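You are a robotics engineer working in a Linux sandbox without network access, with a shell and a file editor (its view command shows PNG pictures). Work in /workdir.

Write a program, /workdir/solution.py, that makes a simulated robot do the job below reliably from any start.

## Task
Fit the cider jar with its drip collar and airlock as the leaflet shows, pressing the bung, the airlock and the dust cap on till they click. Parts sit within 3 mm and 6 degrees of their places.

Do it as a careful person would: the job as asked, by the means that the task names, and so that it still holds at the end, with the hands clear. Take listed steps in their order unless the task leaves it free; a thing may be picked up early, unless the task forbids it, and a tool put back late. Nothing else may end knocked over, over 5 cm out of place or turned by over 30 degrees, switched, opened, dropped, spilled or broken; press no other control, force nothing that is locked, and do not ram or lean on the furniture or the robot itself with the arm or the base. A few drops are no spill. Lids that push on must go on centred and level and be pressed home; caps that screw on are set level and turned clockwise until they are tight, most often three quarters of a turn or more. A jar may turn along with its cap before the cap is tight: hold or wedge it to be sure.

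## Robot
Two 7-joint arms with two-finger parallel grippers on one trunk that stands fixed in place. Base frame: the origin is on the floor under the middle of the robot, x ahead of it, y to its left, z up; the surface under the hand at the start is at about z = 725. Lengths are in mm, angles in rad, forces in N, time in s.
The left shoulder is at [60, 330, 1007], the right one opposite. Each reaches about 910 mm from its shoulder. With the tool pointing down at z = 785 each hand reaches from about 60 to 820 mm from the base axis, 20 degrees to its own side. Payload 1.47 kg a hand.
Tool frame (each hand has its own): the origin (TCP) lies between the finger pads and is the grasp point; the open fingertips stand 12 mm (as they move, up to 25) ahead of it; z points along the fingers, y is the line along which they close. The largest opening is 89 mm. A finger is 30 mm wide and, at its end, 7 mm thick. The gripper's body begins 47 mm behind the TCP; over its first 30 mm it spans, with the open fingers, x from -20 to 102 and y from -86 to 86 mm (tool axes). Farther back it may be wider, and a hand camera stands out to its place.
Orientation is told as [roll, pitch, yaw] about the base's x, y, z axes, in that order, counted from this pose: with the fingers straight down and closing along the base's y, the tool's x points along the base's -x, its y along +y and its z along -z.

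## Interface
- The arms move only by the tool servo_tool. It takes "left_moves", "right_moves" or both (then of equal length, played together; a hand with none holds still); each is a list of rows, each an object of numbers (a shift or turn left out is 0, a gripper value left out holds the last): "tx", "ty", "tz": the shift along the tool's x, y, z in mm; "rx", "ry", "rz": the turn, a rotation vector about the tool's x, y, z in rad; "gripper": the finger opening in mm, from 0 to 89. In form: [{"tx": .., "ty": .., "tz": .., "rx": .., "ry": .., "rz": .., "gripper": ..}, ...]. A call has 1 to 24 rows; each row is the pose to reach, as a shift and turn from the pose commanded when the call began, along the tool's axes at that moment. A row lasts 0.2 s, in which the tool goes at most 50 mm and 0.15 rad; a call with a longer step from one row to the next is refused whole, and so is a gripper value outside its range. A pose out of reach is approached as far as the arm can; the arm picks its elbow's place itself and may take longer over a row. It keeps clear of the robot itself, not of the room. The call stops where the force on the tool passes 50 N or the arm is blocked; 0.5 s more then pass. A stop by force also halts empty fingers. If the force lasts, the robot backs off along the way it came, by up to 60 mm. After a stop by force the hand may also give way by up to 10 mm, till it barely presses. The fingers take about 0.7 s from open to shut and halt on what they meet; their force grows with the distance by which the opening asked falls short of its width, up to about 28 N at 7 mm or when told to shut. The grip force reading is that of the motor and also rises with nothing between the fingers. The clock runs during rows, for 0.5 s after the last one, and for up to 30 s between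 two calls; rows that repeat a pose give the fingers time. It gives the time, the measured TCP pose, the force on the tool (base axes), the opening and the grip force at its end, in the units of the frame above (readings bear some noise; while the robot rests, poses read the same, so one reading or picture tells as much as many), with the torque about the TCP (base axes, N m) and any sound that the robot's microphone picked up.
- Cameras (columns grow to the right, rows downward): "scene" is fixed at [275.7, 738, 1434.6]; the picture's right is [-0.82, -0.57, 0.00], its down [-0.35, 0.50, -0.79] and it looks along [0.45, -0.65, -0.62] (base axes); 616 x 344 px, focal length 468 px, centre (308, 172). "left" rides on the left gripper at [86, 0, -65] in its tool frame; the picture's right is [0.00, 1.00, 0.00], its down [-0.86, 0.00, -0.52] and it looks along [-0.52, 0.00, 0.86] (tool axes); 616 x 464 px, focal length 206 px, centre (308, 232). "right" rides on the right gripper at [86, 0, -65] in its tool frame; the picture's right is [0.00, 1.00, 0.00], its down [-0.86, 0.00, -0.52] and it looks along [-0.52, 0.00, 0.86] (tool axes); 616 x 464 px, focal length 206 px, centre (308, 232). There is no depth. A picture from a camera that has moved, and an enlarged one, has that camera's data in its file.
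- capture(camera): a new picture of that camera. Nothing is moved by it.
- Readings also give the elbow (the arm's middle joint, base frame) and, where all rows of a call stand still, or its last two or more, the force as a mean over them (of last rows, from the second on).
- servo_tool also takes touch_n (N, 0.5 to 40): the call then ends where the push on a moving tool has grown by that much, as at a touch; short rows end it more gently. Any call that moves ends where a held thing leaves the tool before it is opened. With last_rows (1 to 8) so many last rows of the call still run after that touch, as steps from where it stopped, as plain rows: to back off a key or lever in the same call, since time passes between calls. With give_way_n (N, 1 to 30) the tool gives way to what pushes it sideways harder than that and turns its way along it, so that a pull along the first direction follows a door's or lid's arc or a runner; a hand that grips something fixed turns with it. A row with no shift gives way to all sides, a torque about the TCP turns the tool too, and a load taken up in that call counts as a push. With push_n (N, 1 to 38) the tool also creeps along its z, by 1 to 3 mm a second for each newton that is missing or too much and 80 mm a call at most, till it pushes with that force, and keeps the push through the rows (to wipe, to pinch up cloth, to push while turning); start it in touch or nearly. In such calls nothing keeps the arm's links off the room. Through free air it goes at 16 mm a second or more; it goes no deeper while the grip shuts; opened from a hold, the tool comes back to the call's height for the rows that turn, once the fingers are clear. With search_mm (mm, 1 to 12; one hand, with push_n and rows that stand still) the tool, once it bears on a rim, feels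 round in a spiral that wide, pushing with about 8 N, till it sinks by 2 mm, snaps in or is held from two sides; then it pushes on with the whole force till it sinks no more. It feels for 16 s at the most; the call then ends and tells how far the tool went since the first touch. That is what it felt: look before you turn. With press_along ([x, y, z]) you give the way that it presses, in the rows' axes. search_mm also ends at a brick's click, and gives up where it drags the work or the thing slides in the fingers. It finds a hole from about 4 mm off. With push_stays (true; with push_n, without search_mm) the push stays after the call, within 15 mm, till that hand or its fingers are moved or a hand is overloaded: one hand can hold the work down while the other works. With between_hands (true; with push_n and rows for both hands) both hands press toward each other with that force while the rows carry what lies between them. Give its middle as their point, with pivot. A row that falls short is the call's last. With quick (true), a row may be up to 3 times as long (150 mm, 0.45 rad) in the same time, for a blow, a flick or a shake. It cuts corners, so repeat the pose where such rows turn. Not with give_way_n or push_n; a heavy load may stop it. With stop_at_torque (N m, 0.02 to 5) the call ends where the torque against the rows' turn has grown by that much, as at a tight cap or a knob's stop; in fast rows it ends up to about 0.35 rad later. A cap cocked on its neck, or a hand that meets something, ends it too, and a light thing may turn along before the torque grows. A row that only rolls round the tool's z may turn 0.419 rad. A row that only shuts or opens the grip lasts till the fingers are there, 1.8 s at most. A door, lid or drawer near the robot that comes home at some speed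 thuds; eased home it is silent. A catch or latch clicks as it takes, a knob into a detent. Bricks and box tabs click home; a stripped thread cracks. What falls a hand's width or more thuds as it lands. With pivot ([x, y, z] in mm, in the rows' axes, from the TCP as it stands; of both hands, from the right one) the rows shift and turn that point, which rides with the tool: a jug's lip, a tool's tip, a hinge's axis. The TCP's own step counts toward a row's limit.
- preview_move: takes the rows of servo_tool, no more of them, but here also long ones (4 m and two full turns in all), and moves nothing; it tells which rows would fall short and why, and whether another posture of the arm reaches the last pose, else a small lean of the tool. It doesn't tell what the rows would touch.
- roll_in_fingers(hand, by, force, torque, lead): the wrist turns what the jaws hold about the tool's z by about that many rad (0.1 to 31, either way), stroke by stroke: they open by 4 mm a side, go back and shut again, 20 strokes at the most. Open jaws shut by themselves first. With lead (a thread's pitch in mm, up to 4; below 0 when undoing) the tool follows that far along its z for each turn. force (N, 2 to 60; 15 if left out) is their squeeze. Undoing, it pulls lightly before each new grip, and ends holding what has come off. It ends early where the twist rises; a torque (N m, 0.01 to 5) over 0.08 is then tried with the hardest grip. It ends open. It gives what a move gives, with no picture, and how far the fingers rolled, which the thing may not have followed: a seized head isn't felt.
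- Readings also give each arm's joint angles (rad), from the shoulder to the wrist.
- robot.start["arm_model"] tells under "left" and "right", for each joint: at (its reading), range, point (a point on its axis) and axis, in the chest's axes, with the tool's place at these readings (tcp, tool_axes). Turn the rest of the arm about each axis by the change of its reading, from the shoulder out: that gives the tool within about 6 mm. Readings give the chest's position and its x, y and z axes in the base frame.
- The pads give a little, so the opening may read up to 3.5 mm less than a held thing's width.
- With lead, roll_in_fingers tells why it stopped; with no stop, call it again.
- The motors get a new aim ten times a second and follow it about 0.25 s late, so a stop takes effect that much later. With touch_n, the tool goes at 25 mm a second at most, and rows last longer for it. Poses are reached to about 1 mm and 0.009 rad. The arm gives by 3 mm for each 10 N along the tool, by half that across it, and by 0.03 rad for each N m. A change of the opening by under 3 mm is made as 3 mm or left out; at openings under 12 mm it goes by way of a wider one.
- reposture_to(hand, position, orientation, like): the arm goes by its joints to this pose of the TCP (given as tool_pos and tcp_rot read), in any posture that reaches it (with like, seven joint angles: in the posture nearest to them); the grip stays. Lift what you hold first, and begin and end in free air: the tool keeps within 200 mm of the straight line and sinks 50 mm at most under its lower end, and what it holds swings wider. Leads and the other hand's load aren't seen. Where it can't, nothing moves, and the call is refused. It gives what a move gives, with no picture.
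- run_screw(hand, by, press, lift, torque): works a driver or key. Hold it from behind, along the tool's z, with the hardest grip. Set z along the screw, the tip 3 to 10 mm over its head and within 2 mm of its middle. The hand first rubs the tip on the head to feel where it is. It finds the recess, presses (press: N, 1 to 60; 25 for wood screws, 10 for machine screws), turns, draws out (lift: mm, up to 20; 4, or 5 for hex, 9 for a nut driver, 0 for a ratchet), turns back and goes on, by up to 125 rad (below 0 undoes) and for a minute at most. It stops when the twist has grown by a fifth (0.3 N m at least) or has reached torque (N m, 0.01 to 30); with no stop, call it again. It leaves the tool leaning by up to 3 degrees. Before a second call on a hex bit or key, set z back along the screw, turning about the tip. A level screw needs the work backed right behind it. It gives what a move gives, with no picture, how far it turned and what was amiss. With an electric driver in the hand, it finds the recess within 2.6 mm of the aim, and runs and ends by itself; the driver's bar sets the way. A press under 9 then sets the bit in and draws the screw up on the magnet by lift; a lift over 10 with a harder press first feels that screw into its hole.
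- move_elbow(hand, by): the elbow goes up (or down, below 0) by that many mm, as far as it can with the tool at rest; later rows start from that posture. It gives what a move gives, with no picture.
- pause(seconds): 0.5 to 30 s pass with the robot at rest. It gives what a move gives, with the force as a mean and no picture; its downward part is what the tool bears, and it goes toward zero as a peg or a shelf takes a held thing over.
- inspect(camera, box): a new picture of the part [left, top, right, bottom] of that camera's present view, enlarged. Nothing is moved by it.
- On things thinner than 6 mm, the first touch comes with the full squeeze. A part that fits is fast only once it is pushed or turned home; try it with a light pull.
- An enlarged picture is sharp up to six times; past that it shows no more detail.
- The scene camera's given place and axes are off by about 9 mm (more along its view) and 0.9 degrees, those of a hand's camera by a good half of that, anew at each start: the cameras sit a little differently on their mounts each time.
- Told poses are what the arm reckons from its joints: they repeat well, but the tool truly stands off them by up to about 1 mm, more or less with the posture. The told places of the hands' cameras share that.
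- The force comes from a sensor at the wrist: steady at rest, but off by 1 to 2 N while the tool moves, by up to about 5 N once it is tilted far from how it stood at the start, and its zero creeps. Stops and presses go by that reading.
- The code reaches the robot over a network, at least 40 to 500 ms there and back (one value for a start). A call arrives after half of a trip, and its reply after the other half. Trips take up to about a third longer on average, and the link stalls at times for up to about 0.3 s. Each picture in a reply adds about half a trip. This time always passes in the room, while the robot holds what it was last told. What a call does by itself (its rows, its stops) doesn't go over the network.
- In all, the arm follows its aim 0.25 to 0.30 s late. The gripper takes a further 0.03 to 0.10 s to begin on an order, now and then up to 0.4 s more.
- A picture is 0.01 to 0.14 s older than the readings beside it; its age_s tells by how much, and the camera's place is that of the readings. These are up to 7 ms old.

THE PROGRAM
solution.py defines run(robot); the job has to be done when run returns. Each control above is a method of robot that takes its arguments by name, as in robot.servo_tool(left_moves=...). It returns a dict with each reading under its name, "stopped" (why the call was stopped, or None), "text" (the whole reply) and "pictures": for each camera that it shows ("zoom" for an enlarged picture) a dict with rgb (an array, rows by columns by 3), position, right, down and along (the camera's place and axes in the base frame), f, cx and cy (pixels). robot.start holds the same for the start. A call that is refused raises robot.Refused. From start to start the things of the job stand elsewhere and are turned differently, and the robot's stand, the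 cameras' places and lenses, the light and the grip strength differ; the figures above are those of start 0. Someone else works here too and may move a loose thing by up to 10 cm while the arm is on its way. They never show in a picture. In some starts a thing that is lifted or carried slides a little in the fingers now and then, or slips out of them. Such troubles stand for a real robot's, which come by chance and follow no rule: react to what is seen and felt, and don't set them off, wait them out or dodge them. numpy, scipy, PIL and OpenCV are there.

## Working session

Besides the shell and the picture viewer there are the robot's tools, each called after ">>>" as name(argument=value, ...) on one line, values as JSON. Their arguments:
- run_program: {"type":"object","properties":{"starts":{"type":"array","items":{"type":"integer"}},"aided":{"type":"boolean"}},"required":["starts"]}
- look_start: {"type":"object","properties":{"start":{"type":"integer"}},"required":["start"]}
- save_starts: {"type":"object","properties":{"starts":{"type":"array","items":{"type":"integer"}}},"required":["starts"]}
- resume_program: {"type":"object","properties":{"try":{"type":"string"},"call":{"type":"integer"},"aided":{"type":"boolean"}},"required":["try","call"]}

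Start 0 reads:
time_s: 0.0
left_tool_pos: [411.7, 210.8, 1056.4]
left_tcp_rot: [0.0, 0.0, 0.0]
left_contact_force: [0.0, 0.0, 0.0]
left_wrist_torque: [0.0, 0.0, 0.0]
left_gripper_width: 88.8
left_grip_force: 0.1
left_joint angles: [0.656, -0.382, -0.272, 2.147, -0.103, 1.365, -2.717]
left_elbow: [19.3, 379.1, 1298.1]
right_tool_pos: [358.1, -158.5, 1097.6]
right_tcp_rot: [-0.004, -0.002, 0.0]
right_contact_force: [0.0, 0.0, 0.0]
right_wrist_torque: [0.0, 0.0, 0.0]
right_gripper_width: 88.8
right_grip_force: 0.1
right_joint angles: [1.124, -0.51, -0.442, 2.091, -0.213, 1.52, -2.398]
right_elbow: [36.0, -431.0, 1285.9]
chest position: [-0.1, 0.0, 1007.0]
chest axes: [[1.0, 0.0, 0.0], [0.0, 1.0, 0.0], [0.0, 0.0, 1.0]]
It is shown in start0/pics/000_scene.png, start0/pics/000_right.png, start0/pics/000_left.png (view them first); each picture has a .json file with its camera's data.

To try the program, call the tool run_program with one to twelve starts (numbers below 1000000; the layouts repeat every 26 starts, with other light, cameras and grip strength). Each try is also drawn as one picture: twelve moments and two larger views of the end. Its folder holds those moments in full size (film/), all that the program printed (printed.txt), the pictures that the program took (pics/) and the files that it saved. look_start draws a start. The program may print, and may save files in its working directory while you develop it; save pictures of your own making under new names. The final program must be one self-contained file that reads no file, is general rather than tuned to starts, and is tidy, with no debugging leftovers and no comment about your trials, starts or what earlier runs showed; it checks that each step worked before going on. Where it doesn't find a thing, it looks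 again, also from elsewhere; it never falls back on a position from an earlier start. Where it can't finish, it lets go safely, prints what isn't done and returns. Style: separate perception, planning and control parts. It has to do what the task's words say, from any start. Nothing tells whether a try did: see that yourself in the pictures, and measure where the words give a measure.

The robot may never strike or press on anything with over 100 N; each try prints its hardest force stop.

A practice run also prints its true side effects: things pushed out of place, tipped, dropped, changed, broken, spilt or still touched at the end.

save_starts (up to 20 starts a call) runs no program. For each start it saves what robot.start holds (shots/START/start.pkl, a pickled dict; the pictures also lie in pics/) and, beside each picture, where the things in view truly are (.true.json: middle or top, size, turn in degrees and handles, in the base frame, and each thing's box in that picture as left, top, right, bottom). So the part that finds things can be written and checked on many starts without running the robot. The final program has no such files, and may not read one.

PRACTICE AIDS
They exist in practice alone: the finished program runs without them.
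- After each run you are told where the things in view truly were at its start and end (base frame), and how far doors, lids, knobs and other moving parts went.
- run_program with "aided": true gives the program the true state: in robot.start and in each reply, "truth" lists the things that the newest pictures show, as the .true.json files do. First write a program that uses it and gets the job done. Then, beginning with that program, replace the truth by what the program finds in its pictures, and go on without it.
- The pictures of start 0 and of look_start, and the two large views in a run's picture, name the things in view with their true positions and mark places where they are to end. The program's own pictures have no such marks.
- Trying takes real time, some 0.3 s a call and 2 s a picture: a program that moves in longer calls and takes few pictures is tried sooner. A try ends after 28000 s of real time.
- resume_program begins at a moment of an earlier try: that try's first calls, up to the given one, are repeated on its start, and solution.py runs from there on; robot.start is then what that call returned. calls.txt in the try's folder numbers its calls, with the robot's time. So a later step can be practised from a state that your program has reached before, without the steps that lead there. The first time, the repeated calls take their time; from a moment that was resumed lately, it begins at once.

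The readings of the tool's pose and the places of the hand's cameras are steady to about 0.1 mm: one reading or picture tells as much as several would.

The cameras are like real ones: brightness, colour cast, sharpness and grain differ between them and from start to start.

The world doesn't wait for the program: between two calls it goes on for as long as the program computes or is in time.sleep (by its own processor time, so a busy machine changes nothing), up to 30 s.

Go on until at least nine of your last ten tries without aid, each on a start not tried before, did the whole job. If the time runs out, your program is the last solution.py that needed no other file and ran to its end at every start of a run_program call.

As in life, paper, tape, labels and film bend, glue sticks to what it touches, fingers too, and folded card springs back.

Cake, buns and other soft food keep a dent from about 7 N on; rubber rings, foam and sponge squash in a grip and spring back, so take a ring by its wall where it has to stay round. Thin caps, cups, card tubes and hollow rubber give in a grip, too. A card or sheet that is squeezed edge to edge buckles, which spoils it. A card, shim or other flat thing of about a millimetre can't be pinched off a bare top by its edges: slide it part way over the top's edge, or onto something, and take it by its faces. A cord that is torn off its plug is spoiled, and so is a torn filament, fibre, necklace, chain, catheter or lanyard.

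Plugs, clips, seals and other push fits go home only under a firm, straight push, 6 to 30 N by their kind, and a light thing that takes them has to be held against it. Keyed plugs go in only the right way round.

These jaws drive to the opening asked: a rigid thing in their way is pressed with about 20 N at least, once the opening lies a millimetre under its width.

```bash
cd /workdir; ls -laR . | head -50; cat start0/pics/*.json; nproc; free -g; python3 -c "import cv2, scipy, numpy; print(cv2.__version__, scipy.__version__, numpy.__version__)"
```

```text
.:
total 16
drwxr-xr-x  4 agent agent 4096 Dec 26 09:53 .
drwxr-xr-x 22 root  root  4096 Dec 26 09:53 ..
drwxr-xr-x  2 agent agent 4096 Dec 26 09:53 pics
drwxr-xr-x  3 agent agent 4096 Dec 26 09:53 start0

./pics:
total 8
drwxr-xr-x 2 agent agent 4096 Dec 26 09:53 .
drwxr-xr-x 4 agent agent 4096 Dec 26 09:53 ..

./start0:
total 12
drwxr-xr-x 3 agent agent 4096 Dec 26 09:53 .
drwxr-xr-x 4 agent agent 4096 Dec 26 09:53 ..
drwxr-xr-x 2 agent agent 4096 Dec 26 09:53 pics

./start0/pics:
total 1128
drwxr-xr-x 2 agent agent   4096 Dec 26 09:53 .
drwxr-xr-x 3 agent agent   4096 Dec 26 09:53 ..
-rw-r--r-- 1 agent agent    194 Jan  1  1970 000_left.json
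-rw-r--r-- 1 agent agent 382941 Jan  1  1970 000_left.png
-rw-r--r-- 1 agent agent    192 Jan  1  1970 000_right.json
-rw-r--r-- 1 agent agent 415232 Jan  1  1970 000_right.png
-rw-r--r-- 1 agent agent    197 Jan  1  1970 000_scene.json
-rw-r--r-- 1 agent agent 330886 Jan  1  1970 000_scene.png
{"position": [325.2, 210.6, 1121.4], "right": [0.0008, 1.0, -0.0006], "down": [0.8564, -0.0003, 0.5163], "along": [0.5163, -0.001, -0.8564], "f": 206.3, "cx": 308.0, "cy": 232.0, "age_s": 0.052}{"position": [272.0, -157.3, 1161.4], "right": [0.0009, 1.0, -0.0033], "down": [0.8554, 0.001, 0.518], "along": [0.518, -0.0033, -0.8554], "f": 206.3, "cx": 308.0, "cy": 232.0, "age_s": 0.043}{"position": [275.7, 738.0, 1434.6], "right": [-0.8197, -0.5728, 0.0], "down": [-0.3527, 0.5048, -0.7879], "along": [0.4513, -0.6458, -0.6159], "f": 467.7, "cx": 308.0, "cy": 172.0, "age_s": 0.052}2
               total        used        free      shared  buff/cache   available
Mem:               3           0           3           0           0           3
Swap:              0           0           0
4.12.0 1.16.1 2.3.5
```

View /workdir/start0/pics/000_scene.png

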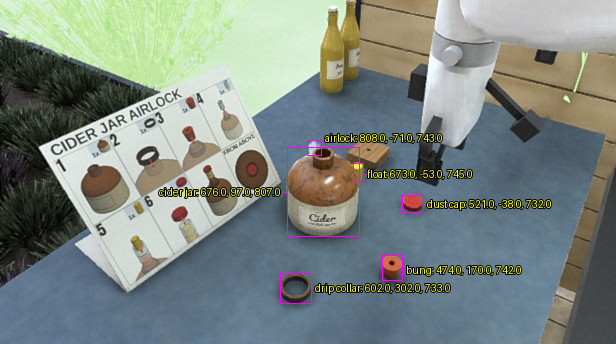

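View /workdir/start0/pics/000_right.png

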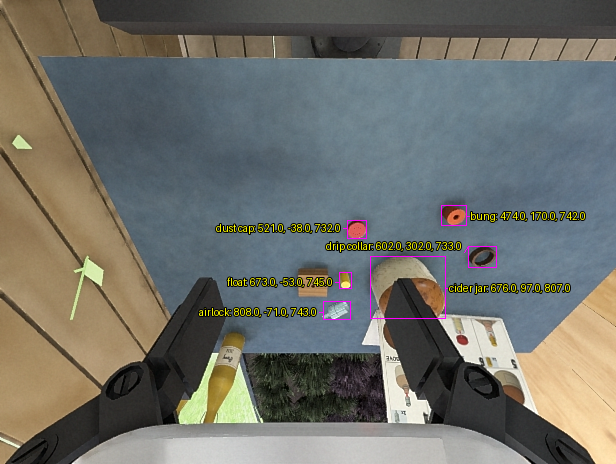

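View /workdir/start0/pics/000_left.png

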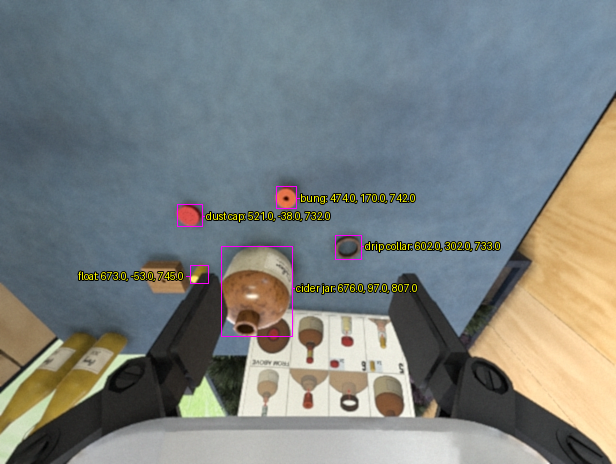

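>>> save_starts(starts=[0,1,2,3,4,5,6,7,8,9,10,11,12])

```text
shots/0: start.pkl, pics/000_scene.true.json, pics/000_right.true.json, pics/000_left.true.json
shots/1: start.pkl, pics/000_scene.true.json, pics/000_right.true.json, pics/000_left.true.json
shots/2: start.pkl, pics/000_scene.true.json, pics/000_right.true.json, pics/000_left.true.json
shots/3: start.pkl, pics/000_scene.true.json, pics/000_right.true.json, pics/000_left.true.json
shots/4: start.pkl, pics/000_scene.true.json, pics/000_right.true.json, pics/000_left.true.json
shots/5: start.pkl, pics/000_scene.true.json, pics/000_right.true.json, pics/000_left.true.json
shots/6: start.pkl, pics/000_scene.true.json, pics/000_right.true.json, pics/000_left.true.json
shots/7: start.pkl, pics/000_scene.true.json, pics/000_right.true.json, pics/000_left.true.json
shots/8: start.pkl, pics/000_scene.true.json, pics/000_right.true.json, pics/000_left.true.json
shots/9: start.pkl, pics/000_scene.true.json, pics/000_right.true.json, pics/000_left.true.json
shots/10: start.pkl, pics/000_scene.true.json, pics/000_right.true.json, pics/000_left.true.json
shots/11: start.pkl, pics/000_scene.true.json, pics/000_right.true.json, pics/000_left.true.json
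shots/12: start.pkl, pics/000_scene.true.json, pics/000_right.true.json, pics/000_left.true.json
```

```bash
cd /workdir; ls -R shots | head -40; cat shots/0/pics/*scene*.true.json; python3 -c "
import pickle
d=pickle.load(open('shots/0/start.pkl','rb'))
for k,v in d.items():
    if k=='pictures':
        for c,p in v.items(): print(c,{a:(b if a!='rgb' else b.shape) for a,b in p.items()})
    else: print(k,v)
"
```

```text
shots:
0
1
10
11
12
2
3
4
5
6
7
8
9

shots/0:
pics
start.pkl

shots/0/pics:
000_left.json
000_left.png
000_left.true.json
000_right.json
000_right.png
000_right.true.json
000_scene.json
000_scene.png
000_scene.true.json

shots/1:
pics
start.pkl

shots/1/pics:
000_left.json
000_left.png
000_left.true.json
000_right.json
000_right.png
{"time_s": 0.0, "things": [{"name": "cider jar", "centre": [676.0, 97.0, 807.0], "size": [152.0, 152.0, 165.0], "yaw": -148.0, "tilt": 0, "foot_top_z": [725.0, 890.0], "box": [287, 147, 359, 236]}, {"name": "drip collar", "centre": [602.0, 302.0, 733.0], "size": [58.0, 58.0, 16.0], "yaw": 111.0, "tilt": 0, "foot_top_z": [725.0, 741.0], "box": [280, 273, 311, 303]}, {"name": "float", "centre": [673.0, -53.0, 745.0], "size": [25.0, 25.0, 40.0], "yaw": -167.0, "tilt": 0, "foot_top_z": [725.0, 765.0], "box": [353, 163, 363, 181]}, {"name": "bung", "centre": [474.0, 170.0, 742.0], "size": [37.0, 37.0, 34.0], "yaw": 153.0, "tilt": 0, "foot_top_z": [725.0, 759.0], "box": [382, 255, 402, 280]}, {"name": "airlock", "centre": [808.0, -71.0, 743.0], "size": [37.0, 37.0, 85.0], "yaw": -52.0, "tilt": 90, "foot_top_z": [725.0, 762.0], "box": [307, 140, 321, 155]}, {"name": "dust cap", "centre": [521.0, -38.0, 732.0], "size": [44.0, 44.0, 14.0], "yaw": 164.0, "tilt": 0, "foot_top_z": [725.0, 739.0], "box": [402, 195, 423, 212]}]}stopped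 None
text time_s: 0.0
left_tool_pos: [411.7, 210.8, 1056.4]
left_tcp_rot: [0.0, 0.0, 0.0]
left_contact_force: [0.0, 0.0, 0.0]
left_wrist_torque: [0.0, 0.0, 0.0]
left_gripper_width: 88.8
left_grip_force: 0.1
left_joint angles: [0.656, -0.382, -0.272, 2.147, -0.103, 1.365, -2.717]
left_elbow: [19.3, 379.1, 1298.1]
right_tool_pos: [358.1, -158.5, 1097.6]
right_tcp_rot: [-0.004, -0.002, 0.0]
right_contact_force: [0.0, 0.0, 0.0]
right_wrist_torque: [0.0, 0.0, 0.0]
right_gripper_width: 88.8
right_grip_force: 0.1
right_joint angles: [1.124, -0.51, -0.442, 2.091, -0.213, 1.52, -2.398]
right_elbow: [36.0, -431.0, 1285.9]
chest position: [-0.1, 0.0, 1007.0]
chest axes: [[1.0, 0.0, 0.0], [0.0, 1.0, 0.0], [0.0, 0.0, 1.0]]
time_s 0.0
left_tool_pos [411.7, 210.8, 1056.4]
left_tcp_rot [0.0, 0.0, 0.0]
left_contact_force [0.0, 0.0, 0.0]
left_wrist_torque [0.0, 0.0, 0.0]
left_gripper_width 88.8
left_grip_force 0.1
left_joint angles [0.656, -0.382, -0.272, 2.147, -0.103, 1.365, -2.717]
left_elbow [19.3, 379.1, 1298.1]
right_tool_pos [358.1, -158.5, 1097.6]
right_tcp_rot [-0.004, -0.002, 0.0]
right_contact_force [0.0, 0.0, 0.0]
right_wrist_torque [0.0, 0.0, 0.0]
right_gripper_width 88.8
right_grip_force 0.1
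right_joint angles [1.124, -0.51, -0.442, 2.091, -0.213, 1.52, -2.398]
right_elbow [36.0, -431.0, 1285.9]
chest position [-0.1, 0.0, 1007.0]
chest axes [[1.0, 0.0, 0.0], [0.0, 1.0, 0.0], [0.0, 0.0, 1.0]]
scene {'position': array([ 275.7,  738. , 1434.6]), 'right': array([-0.8197, -0.5728,  0.    ]), 'down': array([-0.3527,  0.5048, -0.7879]), 'along': array([ 0.4513, -0.6458, -0.6159]), 'f': 467.7, 'cx': 308.0, 'cy': 172.0, 'age_s': 0.052, 'rgb': (344, 616, 3)}
right {'position': array([ 272. , -157.3, 1161.4]), 'right': array([ 9.0e-04,  1.0e+00, -3.3e-03]), 'down': array([0.8554, 0.001 , 0.518 ]), 'along': array([ 0.518 , -0.0033, -0.8554]), 'f': 206.3, 'cx': 308.0, 'cy': 232.0, 'age_s': 0.043, 'rgb': (464, 616, 3)}
left {'position': array([ 325.2,  210.6, 1121.4]), 'right': array([ 8.e-04,  1.e+00, -6.e-04]), 'down': array([ 8.564e-01, -3.000e-04,  5.163e-01]), 'along': array([ 0.5163, -0.001 , -0.8564]), 'f': 206.3, 'cx': 308.0, 'cy': 232.0, 'age_s': 0.052, 'rgb': (464, 616, 3)}
arm_model {'left': {'at': [0.65694, -0.3817, -0.27314, 2.14641, -0.10228, 1.3652, -2.718], 'range': [[-3.05433, 3.05433], [-2.02458, 2.05949], [-3.05433, 3.05433], [-0.05236, 3.15905], [-3.05433, 3.05433], [-1.65806, 3.10669], [-3.05433, 3.05433]], 'point': [[60.0, 330.0, 0.0], [60.0, 330.0, 0.0], [-26.4, 396.7, 271.9], [19.4, 379.2, 290.7], [342.6, 242.2, 296.2], [342.6, 242.2, 296.2], [411.9, 210.9, 199.2]], 'axis': [[0.0, 0.0, -1.0], [0.6107, 0.7919, 0.0], [0.295, -0.2275, -0.928], [0.3899, 0.9154, -0.1005], [-0.8923, 0.4025, 0.2043], [0.411, 0.9116, -0.0005], [0.0004, 0.0004, 1.0]], 'slides': [False, False, False, False, False, False, False], 'tcp': [411.8, 210.8, 49.4], 'tool_axes': [[-1.0, 0.0, 0.0004], [0.0, 1.0, -0.0004], [-0.0004, -0.0004, -1.0]]}, 'right': {'at': [1.12329, -0.50946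, -0.44122, 2.09021, -0.21363, 1.52105, -2.39791], 'range': [[-3.05433, 3.05433], [-2.02458, 2.05949], [-3.05433, 3.05433], [-0.05236, 3.15905], [-3.05433, 3.05433], [-1.65806, 3.10669], [-3.05433, 3.05433]], 'point': [[60.0, -330.0, 0.0], [60.0, -330.0, 0.0], [-1.8, -458.8, 255.8], [36.3, -431.2, 278.9], [302.0, -209.1, 337.3], [302.0, -209.1, 337.3], [358.1, -157.9, 240.3]], 'axis': [[0.0, 0.0, 1.0], [-0.9015, 0.4327, 0.0], [-0.211, -0.4397, 0.873], [-0.6539, 0.7274, 0.2083], [0.7355, 0.6757, -0.0505], [-0.6767, 0.7363, -0.0035], [0.0018, -0.0031, -1.0]], 'slides': [False, False, False, False, False, False, False], 'tcp': [358.4, -158.4, 90.5], 'tool_axes': [[-1.0, 0.0004, -0.0018], [0.0004, 1.0, -0.0031], [0.0018, -0.0031, -1.0]]}}
```

>>> save_starts(starts=[13,14,15,16,17,18,19,20,21,22,23,24,25])

```text
shots/13: start.pkl, pics/000_scene.true.json, pics/000_right.true.json, pics/000_left.true.json
shots/14: start.pkl, pics/000_scene.true.json, pics/000_right.true.json, pics/000_left.true.json
shots/15: start.pkl, pics/000_scene.true.json, pics/000_right.true.json, pics/000_left.true.json
shots/16: start.pkl, pics/000_scene.true.json, pics/000_right.true.json, pics/000_left.true.json
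shots/17: start.pkl, pics/000_scene.true.json, pics/000_right.true.json, pics/000_left.true.json
shots/18: start.pkl, pics/000_scene.true.json, pics/000_right.true.json, pics/000_left.true.json
shots/19: start.pkl, pics/000_scene.true.json, pics/000_right.true.json, pics/000_left.true.json
shots/20: start.pkl, pics/000_scene.true.json, pics/000_right.true.json, pics/000_left.true.json
shots/21: start.pkl, pics/000_scene.true.json, pics/000_right.true.json, pics/000_left.true.json
shots/22: start.pkl, pics/000_scene.true.json, pics/000_right.true.json, pics/000_left.true.json
shots/23: start.pkl, pics/000_scene.true.json, pics/000_right.true.json, pics/000_left.true.json
shots/24: start.pkl, pics/000_scene.true.json, pics/000_right.true.json, pics/000_left.true.json
shots/25: start.pkl, pics/000_scene.true.json, pics/000_right.true.json, pics/000_left.true.json
```

```bash
cd /workdir; mkdir -p dev; cat > dev/tab.py <<'E'
import json,glob,pickle,numpy as np
for s in range(26):
    d=pickle.load(open(f'shots/{s}/start.pkl','rb'))
    T={}
    for c in ['scene','left','right']:
        for t in json.load(open(f'shots/{s}/pics/000_{c}.true.json'))['things']:
            T.setdefault(t['name'],t)
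    print(s,'L',d['left_tool_pos'],'R',d['right_tool_pos'],'chest',d['chest position'],d['pictures']['scene']['position'], d['pictures']['left']['f'], d['pictures']['right']['f'])
    for n,t in sorted(T.items()):
        print('    ',n,t['centre'],t['size'],'yaw',t['yaw'],'tilt',t['tilt'],t['foot_top_z'])
E
python3 dev/tab.py
python3 -c "
import cv2,numpy as np
for k in range(3):
    ims=[cv2.imread(f'shots/{s}/pics/000_scene.png') for s in range(k*9,min(26,k*9+9))]
    while len(ims)<9: ims.append(ims[0]*0)
    cv2.imwrite(f'dev/sc{k}.png',np.vstack([np.hstack(ims[i*3:i*3+3]) for i in range(3)]))
"
```

```text
0 L [411.7, 210.8, 1056.4] R [358.1, -158.5, 1097.6] chest [-0.1, 0.0, 1007.0] [ 275.7  738.  1434.6] 206.3 206.3
     airlock [808.0, -71.0, 743.0] [37.0, 37.0, 85.0] yaw -52.0 tilt 90 [725.0, 762.0]
     bung [474.0, 170.0, 742.0] [37.0, 37.0, 34.0] yaw 153.0 tilt 0 [725.0, 759.0]
     cider jar [676.0, 97.0, 807.0] [152.0, 152.0, 165.0] yaw -148.0 tilt 0 [725.0, 890.0]
     drip collar [602.0, 302.0, 733.0] [58.0, 58.0, 16.0] yaw 111.0 tilt 0 [725.0, 741.0]
     dust cap [521.0, -38.0, 732.0] [44.0, 44.0, 14.0] yaw 164.0 tilt 0 [725.0, 739.0]
     float [673.0, -53.0, 745.0] [25.0, 25.0, 40.0] yaw -167.0 tilt 0 [725.0, 765.0]
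1 L [391.6, 247.0, 1062.9] R [390.6, -30.8, 1071.0] chest [0.0, -0.0, 1006.9] [ 127.3  908.4 1405.9] 206.3 206.3
     airlock [845.0, 178.0, 743.0] [37.0, 37.0, 85.0] yaw 3.0 tilt 90 [725.0, 762.0]
     bung [620.0, 380.0, 742.0] [37.0, 37.0, 34.0] yaw 159.0 tilt 0 [725.0, 759.0]
     cider jar [644.0, 212.0, 807.0] [152.0, 152.0, 165.0] yaw 99.0 tilt 0 [725.0, 890.0]
     drip collar [713.0, 380.0, 733.0] [58.0, 58.0, 16.0] yaw 141.0 tilt 0 [725.0, 741.0]
     dust cap [645.0, -163.0, 732.0] [44.0, 44.0, 14.0] yaw 24.0 tilt 0 [725.0, 739.0]
     float [543.0, 84.0, 745.0] [25.0, 25.0, 40.0] yaw 51.0 tilt 0 [725.0, 765.0]
2 L [473.7, 460.1, 1111.4] R [387.2, -58.4, 1099.1] chest [-0.1, -0.1, 1007.0] [ 332.1 -405.4 1513.4] 206.3 206.3
     airlock [500.0, 198.0, 743.0] [37.0, 37.0, 85.0] yaw 114.0 tilt 90 [725.0, 762.0]
     bung [720.0, 359.0, 742.0] [37.0, 37.0, 34.0] yaw 178.0 tilt 0 [725.0, 759.0]
     cider jar [694.0, 135.0, 807.0] [152.0, 152.0, 165.0] yaw -89.0 tilt 0 [725.0, 890.0]
     drip collar [828.0, 378.0, 733.0] [58.0, 58.0, 16.0] yaw -22.0 tilt 0 [725.0, 741.0]
     dust cap [824.0, 186.0, 732.0] [44.0, 44.0, 14.0] yaw 130.0 tilt 0 [725.0, 739.0]
     float [656.0, 280.0, 745.0] [25.0, 25.0, 40.0] yaw 27.0 tilt 0 [725.0, 765.0]
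3 L [370.7, 277.7, 1073.3] R [525.7, -36.9, 1044.4] chest [-0.0, -0.1, 1007.1] [  85.6  849.8 1511.8] 206.3 206.3
     airlock [782.0, 265.0, 743.0] [37.0, 37.0, 85.0] yaw 4.0 tilt 90 [725.0, 762.0]
     airlock holder [790.0, 10.0, 739.0] [80.0, 80.0, 28.0] yaw -90.0 tilt 0 [725.0, 753.0]
     bung [672.0, 321.0, 742.0] [37.0, 37.0, 34.0] yaw 2.0 tilt 0 [725.0, 759.0]
     cider jar [614.0, 154.0, 807.0] [152.0, 152.0, 165.0] yaw 143.0 tilt 0 [725.0, 890.0]
     drip collar [778.0, 346.0, 733.0] [58.0, 58.0, 16.0] yaw -169.0 tilt 0 [725.0, 741.0]
     dust cap [562.0, -135.0, 732.0] [44.0, 44.0, 14.0] yaw -3.0 tilt 0 [725.0, 739.0]
     float [840.0, 198.0, 745.0] [25.0, 25.0, 40.0] yaw 129.0 tilt 0 [725.0, 765.0]
4 L [352.5, 170.3, 1112.0] R [381.1, -91.0, 1119.7] chest [-0.0, -0.1, 1007.0] [ 310.5  888.3 1408.7] 206.3 206.3
     airlock [833.0, 52.0, 743.0] [37.0, 37.0, 85.0] yaw -47.0 tilt 90 [725.0, 762.0]
     bung [716.0, 48.0, 742.0] [37.0, 37.0, 34.0] yaw -105.0 tilt 0 [725.0, 759.0]
     cider jar [574.0, 118.0, 807.0] [152.0, 152.0, 165.0] yaw 101.0 tilt 0 [725.0, 890.0]
     drip collar [656.0, 299.0, 733.0] [58.0, 58.0, 16.0] yaw 95.0 tilt 0 [725.0, 741.0]
     dust cap [494.0, -207.0, 732.0] [44.0, 44.0, 14.0] yaw 77.0 tilt 0 [725.0, 739.0]
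     float [547.0, -35.0, 745.0] [25.0, 25.0, 40.0] yaw -20.0 tilt 0 [725.0, 765.0]
5 L [314.0, 639.9, 1076.0] R [486.0, -93.1, 1073.1] chest [-0.2, 0.1, 1006.8] [ 272.8 1169.2 1810.4] 206.3 206.3
     airlock [798.0, -51.0, 743.0] [37.0, 37.0, 85.0] yaw -64.0 tilt 90 [725.0, 762.0]
     airlock holder [690.0, 10.0, 739.0] [80.0, 80.0, 28.0] yaw -90.0 tilt 0 [725.0, 753.0]
     bung [707.0, 357.0, 742.0] [37.0, 37.0, 34.0] yaw -89.0 tilt 0 [725.0, 759.0]
     cider jar [657.0, 174.0, 807.0] [152.0, 152.0, 165.0] yaw -87.0 tilt 0 [725.0, 890.0]
     drip collar [729.0, 496.0, 733.0] [58.0, 58.0, 16.0] yaw 57.0 tilt 0 [725.0, 741.0]
     dust cap [599.0, 26.0, 732.0] [44.0, 44.0, 14.0] yaw -175.0 tilt 0 [725.0, 739.0]
     float [507.0, 54.0, 745.0] [25.0, 25.0, 40.0] yaw 16.0 tilt 0 [725.0, 765.0]
6 L [434.7, 159.8, 1020.1] R [430.5, -169.5, 1030.8] chest [0.0, 0.1, 1007.0] [ 322.   871.5 1474.2] 206.3 206.3
     airlock [587.0, -245.0, 743.0] [37.0, 37.0, 85.0] yaw 88.0 tilt 90 [725.0, 762.0]
     airlock holder [740.0, -190.0, 739.0] [80.0, 80.0, 28.0] yaw -90.0 tilt 0 [725.0, 753.0]
     bung [644.0, 242.0, 742.0] [37.0, 37.0, 34.0] yaw -6.0 tilt 0 [725.0, 759.0]
     cider jar [502.0, 208.0, 807.0] [152.0, 152.0, 165.0] yaw -35.0 tilt 0 [725.0, 890.0]
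     drip collar [695.0, 376.0, 733.0] [58.0, 58.0, 16.0] yaw -25.0 tilt 0 [725.0, 741.0]
     dust cap [781.0, -90.0, 732.0] [44.0, 44.0, 14.0] yaw 24.0 tilt 0 [725.0, 739.0]
     float [614.0, -56.0, 745.0] [25.0, 25.0, 40.0] yaw -10.0 tilt 0 [725.0, 765.0]
7 L [367.4, 135.2, 1103.5] R [407.5, -218.9, 1061.2] chest [-0.2, -0.2, 1007.1] [-119.9  997.5 1673.2] 206.3 206.3
     airlock [651.0, 157.0, 743.0] [37.0, 37.0, 85.0] yaw -73.0 tilt 90 [725.0, 762.0]
     bung [845.0, 188.0, 742.0] [37.0, 37.0, 34.0] yaw -130.0 tilt 0 [725.0, 759.0]
     cider jar [569.0, -33.0, 807.0] [152.0, 152.0, 165.0] yaw -119.0 tilt 0 [725.0, 890.0]
     drip collar [559.0, 252.0, 733.0] [58.0, 58.0, 16.0] yaw -131.0 tilt 0 [725.0, 741.0]
     dust cap [835.0, -21.0, 732.0] [44.0, 44.0, 14.0] yaw 5.0 tilt 0 [725.0, 739.0]
     float [617.0, -190.0, 745.0] [25.0, 25.0, 40.0] yaw 29.0 tilt 0 [725.0, 765.0]
8 L [355.7, 296.2, 1123.8] R [460.0, -52.1, 1126.4] chest [0.1, -0.1, 1006.9] [  -2.4  990.8 1737.8] 206.3 206.3
     airlock [663.0, -41.0, 743.0] [37.0, 37.0, 85.0] yaw -175.0 tilt 90 [725.0, 762.0]
     bung [754.0, 338.0, 742.0] [37.0, 37.0, 34.0] yaw 135.0 tilt 0 [725.0, 759.0]
     cider jar [599.0, 141.0, 807.0] [152.0, 152.0, 165.0] yaw 135.0 tilt 0 [725.0, 890.0]
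     drip collar [764.0, 547.0, 733.0] [58.0, 58.0, 16.0] yaw -169.0 tilt 0 [725.0, 741.0]
     dust cap [771.0, -133.0, 732.0] [44.0, 44.0, 14.0] yaw 84.0 tilt 0 [725.0, 739.0]
     float [669.0, 349.0, 745.0] [25.0, 25.0, 40.0] yaw 159.0 tilt 0 [725.0, 765.0]
9 L [406.8, 220.4, 1030.7] R [441.0, -140.3, 1043.9] chest [0.0, 0.0, 1007.1] [ 376.3  699.3 1691.6] 206.3 206.3
     airlock [547.0, -71.0, 743.0] [37.0, 37.0, 85.0] yaw 19.0 tilt 90 [725.0, 762.0]
     airlock holder [740.0, -90.0, 739.0] [80.0, 80.0, 28.0] yaw -90.0 tilt 0 [725.0, 753.0]
     bung [731.0, 44.0, 742.0] [37.0, 37.0, 34.0] yaw 161.0 tilt 0 [725.0, 759.0]
     cider jar [545.0, 86.0, 807.0] [152.0, 152.0, 165.0] yaw -153.0 tilt 0 [725.0, 890.0]
     drip collar [635.0, 367.0, 733.0] [58.0, 58.0, 16.0] yaw 136.0 tilt 0 [725.0, 741.0]
     dust cap [619.0, -253.0, 732.0] [44.0, 44.0, 14.0] yaw -12.0 tilt 0 [725.0, 739.0]
     float [640.0, -100.0, 745.0] [25.0, 25.0, 40.0] yaw -158.0 tilt 0 [725.0, 765.0]
10 L [395.4, 240.7, 1095.8] R [385.3, -70.2, 1111.4] chest [0.0, -0.0, 1006.9] [ 193.   825.3 1564.4] 206.3 206.3
     airlock [813.0, 190.0, 743.0] [37.0, 37.0, 85.0] yaw -110.0 tilt 90 [725.0, 762.0]
     bung [678.0, 357.0, 742.0] [37.0, 37.0, 34.0] yaw -143.0 tilt 0 [725.0, 759.0]
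     cider jar [628.0, 194.0, 807.0] [152.0, 152.0, 165.0] yaw -80.0 tilt 0 [725.0, 890.0]
     drip collar [620.0, 481.0, 733.0] [58.0, 58.0, 16.0] yaw -37.0 tilt 0 [725.0, 741.0]
     dust cap [499.0, -14.0, 732.0] [44.0, 44.0, 14.0] yaw -177.0 tilt 0 [725.0, 739.0]
     float [599.0, 20.0, 745.0] [25.0, 25.0, 40.0] yaw 92.0 tilt 0 [725.0, 765.0]
11 L [431.7, 166.8, 1028.1] R [433.0, -163.5, 1073.6] chest [-0.2, -0.1, 1006.9] [ 256.9  697.4 1585.6] 206.3 206.3
     airlock [831.0, -36.0, 743.0] [37.0, 37.0, 85.0] yaw -138.0 tilt 90 [725.0, 762.0]
     bung [656.0, 85.0, 742.0] [37.0, 37.0, 34.0] yaw 98.0 tilt 0 [725.0, 759.0]
     cider jar [485.0, 127.0, 807.0] [152.0, 152.0, 165.0] yaw -32.0 tilt 0 [725.0, 890.0]
     drip collar [652.0, 340.0, 733.0] [58.0, 58.0, 16.0] yaw -133.0 tilt 0 [725.0, 741.0]
     dust cap [623.0, -202.0, 732.0] [44.0, 44.0, 14.0] yaw -119.0 tilt 0 [725.0, 739.0]
     float [632.0, -87.0, 745.0] [25.0, 25.0, 40.0] yaw 164.0 tilt 0 [725.0, 765.0]
12 L [515.5, 416.6, 1021.9] R [453.4, -93.3, 1039.9] chest [-0.0, 0.1, 1007.0] [ 192.2 -221.6 1680.4] 206.3 206.3
     airlock [793.0, 159.0, 743.0] [37.0, 37.0, 85.0] yaw -109.0 tilt 90 [725.0, 762.0]
     airlock holder [740.0, 10.0, 739.0] [80.0, 80.0, 28.0] yaw -90.0 tilt 0 [725.0, 753.0]
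     bung [649.0, 535.0, 742.0] [37.0, 37.0, 34.0] yaw -131.0 tilt 0 [725.0, 759.0]
     cider jar [534.0, 156.0, 807.0] [152.0, 152.0, 165.0] yaw -23.0 tilt 0 [725.0, 890.0]
     drip collar [611.0, 311.0, 733.0] [58.0, 58.0, 16.0] yaw -3.0 tilt 0 [725.0, 741.0]
     dust cap [622.0, -148.0, 732.0] [44.0, 44.0, 14.0] yaw 89.0 tilt 0 [725.0, 739.0]
     float [770.0, 258.0, 745.0] [25.0, 25.0, 40.0] yaw 16.0 tilt 0 [725.0, 765.0]
13 L [355.2, 296.1, 1101.6] R [389.9, -33.8, 1050.2] chest [0.1, 0.1, 1007.0] [ 242.8  588.9 1739.3] 206.3 206.3
     airlock [679.0, 130.0, 743.0] [37.0, 37.0, 85.0] yaw -90.0 tilt 90 [725.0, 762.0]
     airlock holder [690.0, -90.0, 739.0] [80.0, 80.0, 28.0] yaw -90.0 tilt 0 [725.0, 753.0]
     bung [620.0, 167.0, 742.0] [37.0, 37.0, 34.0] yaw -69.0 tilt 0 [725.0, 759.0]
     cider jar [529.0, 353.0, 807.0] [152.0, 152.0, 165.0] yaw 45.0 tilt 0 [725.0, 890.0]
     drip collar [705.0, 282.0, 733.0] [58.0, 58.0, 16.0] yaw -113.0 tilt 0 [725.0, 741.0]
     dust cap [524.0, -317.0, 732.0] [44.0, 44.0, 14.0] yaw -77.0 tilt 0 [725.0, 739.0]
     float [761.0, 30.0, 745.0] [25.0, 25.0, 40.0] yaw -105.0 tilt 0 [725.0, 765.0]
14 L [426.9, 178.4, 1052.0] R [365.4, -139.3, 1112.4] chest [0.0, 0.1, 1006.9] [ 174.5  873.5 1458.4] 206.3 206.3
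     airlock [553.0, -151.0, 743.0] [37.0, 37.0, 85.0] yaw -110.0 tilt 90 [725.0, 762.0]
     bung [504.0, 443.0, 742.0] [37.0, 37.0, 34.0] yaw 8.0 tilt 0 [725.0, 759.0]
     cider jar [476.0, 131.0, 807.0] [152.0, 152.0, 165.0] yaw 151.0 tilt 0 [725.0, 890.0]
     drip collar [481.0, 299.0, 733.0] [58.0, 58.0, 16.0] yaw 105.0 tilt 0 [725.0, 741.0]
     dust cap [515.0, -43.0, 732.0] [44.0, 44.0, 14.0] yaw 53.0 tilt 0 [725.0, 739.0]
     float [676.0, 48.0, 745.0] [25.0, 25.0, 40.0] yaw -24.0 tilt 0 [725.0, 765.0]
15 L [337.9, 197.4, 1128.0] R [433.4, -163.4, 1068.1] chest [-0.1, -0.0, 1007.2] [ 251.9  757.2 1437.8] 206.3 206.3
     airlock [585.0, -115.0, 743.0] [37.0, 37.0, 85.0] yaw 83.0 tilt 90 [725.0, 762.0]
     bung [832.0, -73.0, 742.0] [37.0, 37.0, 34.0] yaw 59.0 tilt 0 [725.0, 759.0]
     cider jar [729.0, 155.0, 807.0] [152.0, 152.0, 165.0] yaw -16.0 tilt 0 [725.0, 890.0]
     drip collar [572.0, 176.0, 733.0] [58.0, 58.0, 16.0] yaw -95.0 tilt 0 [725.0, 741.0]
     dust cap [606.0, -242.0, 732.0] [44.0, 44.0, 14.0] yaw -76.0 tilt 0 [725.0, 739.0]
     float [544.0, 106.0, 745.0] [25.0, 25.0, 40.0] yaw 118.0 tilt 0 [725.0, 765.0]
16 L [407.2, 220.9, 1065.8] R [441.8, -138.8, 1028.1] chest [-0.2, -0.1, 1007.0] [ 469.8  860.2 1879.8] 206.3 206.3
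     airlock [649.0, -139.0, 743.0] [37.0, 37.0, 85.0] yaw -140.0 tilt 90 [725.0, 762.0]
     bung [860.0, -50.0, 742.0] [37.0, 37.0, 34.0] yaw 145.0 tilt 0 [725.0, 759.0]
     cider jar [720.0, 137.0, 807.0] [152.0, 152.0, 165.0] yaw 165.0 tilt 0 [725.0, 890.0]
     drip collar [613.0, 407.0, 733.0] [58.0, 58.0, 16.0] yaw 127.0 tilt 0 [725.0, 741.0]
     dust cap [604.0, -244.0, 732.0] [44.0, 44.0, 14.0] yaw -41.0 tilt 0 [725.0, 739.0]
     float [640.0, -14.0, 745.0] [25.0, 25.0, 40.0] yaw 21.0 tilt 0 [725.0, 765.0]
17 L [426.2, 181.2, 1038.3] R [414.1, -207.4, 1068.6] chest [-0.1, 0.1, 1007.0] [-453.4 1230.3 1814. ] 206.3 206.3
     airlock [713.0, 57.0, 743.0] [37.0, 37.0, 85.0] yaw -68.0 tilt 90 [725.0, 762.0]
     bung [633.0, 268.0, 742.0] [37.0, 37.0, 34.0] yaw 69.0 tilt 0 [725.0, 759.0]
     cider jar [528.0, -9.0, 807.0] [152.0, 152.0, 165.0] yaw -152.0 tilt 0 [725.0, 890.0]
     drip collar [712.0, 320.0, 733.0] [58.0, 58.0, 16.0] yaw -63.0 tilt 0 [725.0, 741.0]
     dust cap [630.0, -219.0, 732.0] [44.0, 44.0, 14.0] yaw 101.0 tilt 0 [725.0, 739.0]
     float [838.0, 41.0, 745.0] [25.0, 25.0, 40.0] yaw 142.0 tilt 0 [725.0, 765.0]
18 L [430.2, 169.9, 1067.1] R [404.9, -223.8, 1094.0] chest [-0.2, -0.2, 1007.0] [ 476.9 -602.9 1619.1] 206.3 206.3
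     airlock [495.0, -191.0, 743.0] [37.0, 37.0, 85.0] yaw -179.0 tilt 90 [725.0, 762.0]
     bung [609.0, 280.0, 742.0] [37.0, 37.0, 34.0] yaw -152.0 tilt 0 [725.0, 759.0]
     cider jar [608.0, 20.0, 807.0] [152.0, 152.0, 165.0] yaw -172.0 tilt 0 [725.0, 890.0]
     drip collar [538.0, 212.0, 733.0] [58.0, 58.0, 16.0] yaw -179.0 tilt 0 [725.0, 741.0]
     dust cap [623.0, -367.0, 732.0] [44.0, 44.0, 14.0] yaw 162.0 tilt 0 [725.0, 739.0]
     float [793.0, -8.0, 745.0] [25.0, 25.0, 40.0] yaw -90.0 tilt 0 [725.0, 765.0]
19 L [431.1, 168.4, 1076.4] R [364.0, -144.1, 1118.1] chest [-0.0, -0.0, 1007.1] [ 115.9 1146.6 1584.7] 206.3 206.3
     airlock [514.0, -196.0, 743.0] [37.0, 37.0, 85.0] yaw 143.0 tilt 90 [725.0, 762.0]
     bung [508.0, 96.0, 742.0] [37.0, 37.0, 34.0] yaw 135.0 tilt 0 [725.0, 759.0]
     cider jar [601.0, 282.0, 807.0] [152.0, 152.0, 165.0] yaw -44.0 tilt 0 [725.0, 890.0]
     drip collar [675.0, 50.0, 733.0] [58.0, 58.0, 16.0] yaw -148.0 tilt 0 [725.0, 741.0]
     dust cap [619.0, -140.0, 732.0] [44.0, 44.0, 14.0] yaw -149.0 tilt 0 [725.0, 739.0]
     float [715.0, -386.0, 745.0] [25.0, 25.0, 40.0] yaw -113.0 tilt 0 [725.0, 765.0]
20 L [369.7, 278.7, 1088.0] R [493.1, -73.9, 1120.9] chest [-0.1, 0.1, 1006.9] [ 425.1  935.1 1507.6] 206.3 206.3
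     airlock [449.0, -104.0, 743.0] [37.0, 37.0, 85.0] yaw -26.0 tilt 90 [725.0, 762.0]
     airlock holder [690.0, -90.0, 739.0] [80.0, 80.0, 28.0] yaw -90.0 tilt 0 [725.0, 753.0]
     bung [599.0, 176.0, 742.0] [37.0, 37.0, 34.0] yaw -52.0 tilt 0 [725.0, 759.0]
     cider jar [723.0, 385.0, 807.0] [152.0, 152.0, 165.0] yaw -161.0 tilt 0 [725.0, 890.0]
     drip collar [477.0, 387.0, 733.0] [58.0, 58.0, 16.0] yaw 151.0 tilt 0 [725.0, 741.0]
     dust cap [592.0, -237.0, 732.0] [44.0, 44.0, 14.0] yaw 66.0 tilt 0 [725.0, 739.0]
     float [589.0, -118.0, 745.0] [25.0, 25.0, 40.0] yaw 20.0 tilt 0 [725.0, 765.0]
21 L [380.3, 93.6, 1124.4] R [330.1, -210.2, 1128.6] chest [0.0, 0.0, 1007.1] [ 215.7 -630.8 1532.6] 206.3 206.3
     airlock [470.0, -344.0, 743.0] [37.0, 37.0, 85.0] yaw 32.0 tilt 90 [725.0, 762.0]
     bung [543.0, 245.0, 742.0] [37.0, 37.0, 34.0] yaw 51.0 tilt 0 [725.0, 759.0]
     cider jar [514.0, -17.0, 807.0] [152.0, 152.0, 165.0] yaw -158.0 tilt 0 [725.0, 890.0]
     drip collar [682.0, 333.0, 733.0] [58.0, 58.0, 16.0] yaw -103.0 tilt 0 [725.0, 741.0]
     dust cap [581.0, -170.0, 732.0] [44.0, 44.0, 14.0] yaw 76.0 tilt 0 [725.0, 739.0]
     float [737.0, -56.0, 745.0] [25.0, 25.0, 40.0] yaw 47.0 tilt 0 [725.0, 765.0]
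22 L [431.8, 166.0, 1043.8] R [432.8, -164.7, 1071.6] chest [-0.0, 0.0, 1007.2] [ 368.6  720.8 1653.5] 206.3 206.3
     airlock [588.0, -172.0, 743.0] [37.0, 37.0, 85.0] yaw 4.0 tilt 90 [725.0, 762.0]
     airlock holder [690.0, -90.0, 739.0] [80.0, 80.0, 28.0] yaw -90.0 tilt 0 [725.0, 753.0]
     bung [603.0, 248.0, 742.0] [37.0, 37.0, 34.0] yaw -81.0 tilt 0 [725.0, 759.0]
     cider jar [522.0, 83.0, 807.0] [152.0, 152.0, 165.0] yaw -107.0 tilt 0 [725.0, 890.0]
     drip collar [634.0, 339.0, 733.0] [58.0, 58.0, 16.0] yaw -73.0 tilt 0 [725.0, 741.0]
     dust cap [607.0, -55.0, 732.0] [44.0, 44.0, 14.0] yaw -107.0 tilt 0 [725.0, 739.0]
     float [744.0, 15.0, 745.0] [25.0, 25.0, 40.0] yaw 145.0 tilt 0 [725.0, 765.0]
23 L [355.3, 164.0, 1094.7] R [428.9, -173.8, 1026.0] chest [-0.1, -0.0, 1006.8] [ -53.  1136.  1620.9] 206.3 206.3
     airlock [615.0, 8.0, 743.0] [37.0, 37.0, 85.0] yaw 35.0 tilt 90 [725.0, 762.0]
     airlock holder [690.0, -40.0, 739.0] [80.0, 80.0, 28.0] yaw -90.0 tilt 0 [725.0, 753.0]
     bung [495.0, 362.0, 742.0] [37.0, 37.0, 34.0] yaw -14.0 tilt 0 [725.0, 759.0]
     cider jar [579.0, 165.0, 807.0] [152.0, 152.0, 165.0] yaw 82.0 tilt 0 [725.0, 890.0]
     drip collar [694.0, 542.0, 733.0] [58.0, 58.0, 16.0] yaw 60.0 tilt 0 [725.0, 741.0]
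     dust cap [790.0, -92.0, 732.0] [44.0, 44.0, 14.0] yaw 0.0 tilt 0 [725.0, 739.0]
     float [588.0, -137.0, 745.0] [25.0, 25.0, 40.0] yaw -123.0 tilt 0 [725.0, 765.0]
24 L [387.7, 253.3, 1095.1] R [447.1, -121.1, 1048.8] chest [-0.0, 0.0, 1007.0] [ 164.6 1083.4 1750.5] 206.3 206.3
     airlock [627.0, 19.0, 743.0] [37.0, 37.0, 85.0] yaw -51.0 tilt 90 [725.0, 762.0]
     airlock holder [740.0, -90.0, 739.0] [80.0, 80.0, 28.0] yaw -90.0 tilt 0 [725.0, 753.0]
     bung [704.0, 148.0, 742.0] [37.0, 37.0, 34.0] yaw -129.0 tilt 0 [725.0, 759.0]
     cider jar [540.0, 208.0, 807.0] [152.0, 152.0, 165.0] yaw -97.0 tilt 0 [725.0, 890.0]
     drip collar [679.0, 424.0, 733.0] [58.0, 58.0, 16.0] yaw 46.0 tilt 0 [725.0, 741.0]
     dust cap [811.0, -4.0, 732.0] [44.0, 44.0, 14.0] yaw -71.0 tilt 0 [725.0, 739.0]
     float [642.0, -173.0, 745.0] [25.0, 25.0, 40.0] yaw -21.0 tilt 0 [725.0, 765.0]
25 L [415.9, 203.8, 1030.2] R [380.8, -92.1, 1126.8] chest [-0.0, -0.0, 1006.9] [ 175.5  929.2 1430.4] 206.3 206.3
     airlock [656.0, 68.0, 743.0] [37.0, 37.0, 85.0] yaw -118.0 tilt 90 [725.0, 762.0]
     bung [625.0, 142.0, 742.0] [37.0, 37.0, 34.0] yaw 119.0 tilt 0 [725.0, 759.0]
     cider jar [472.0, 65.0, 807.0] [152.0, 152.0, 165.0] yaw -131.0 tilt 0 [725.0, 890.0]
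     drip collar [593.0, 356.0, 733.0] [58.0, 58.0, 16.0] yaw 72.0 tilt 0 [725.0, 741.0]
     dust cap [452.0, -231.0, 732.0] [44.0, 44.0, 14.0] yaw 111.0 tilt 0 [725.0, 739.0]
     float [795.0, 105.0, 745.0] [25.0, 25.0, 40.0] yaw -164.0 tilt 0 [725.0, 765.0]
```

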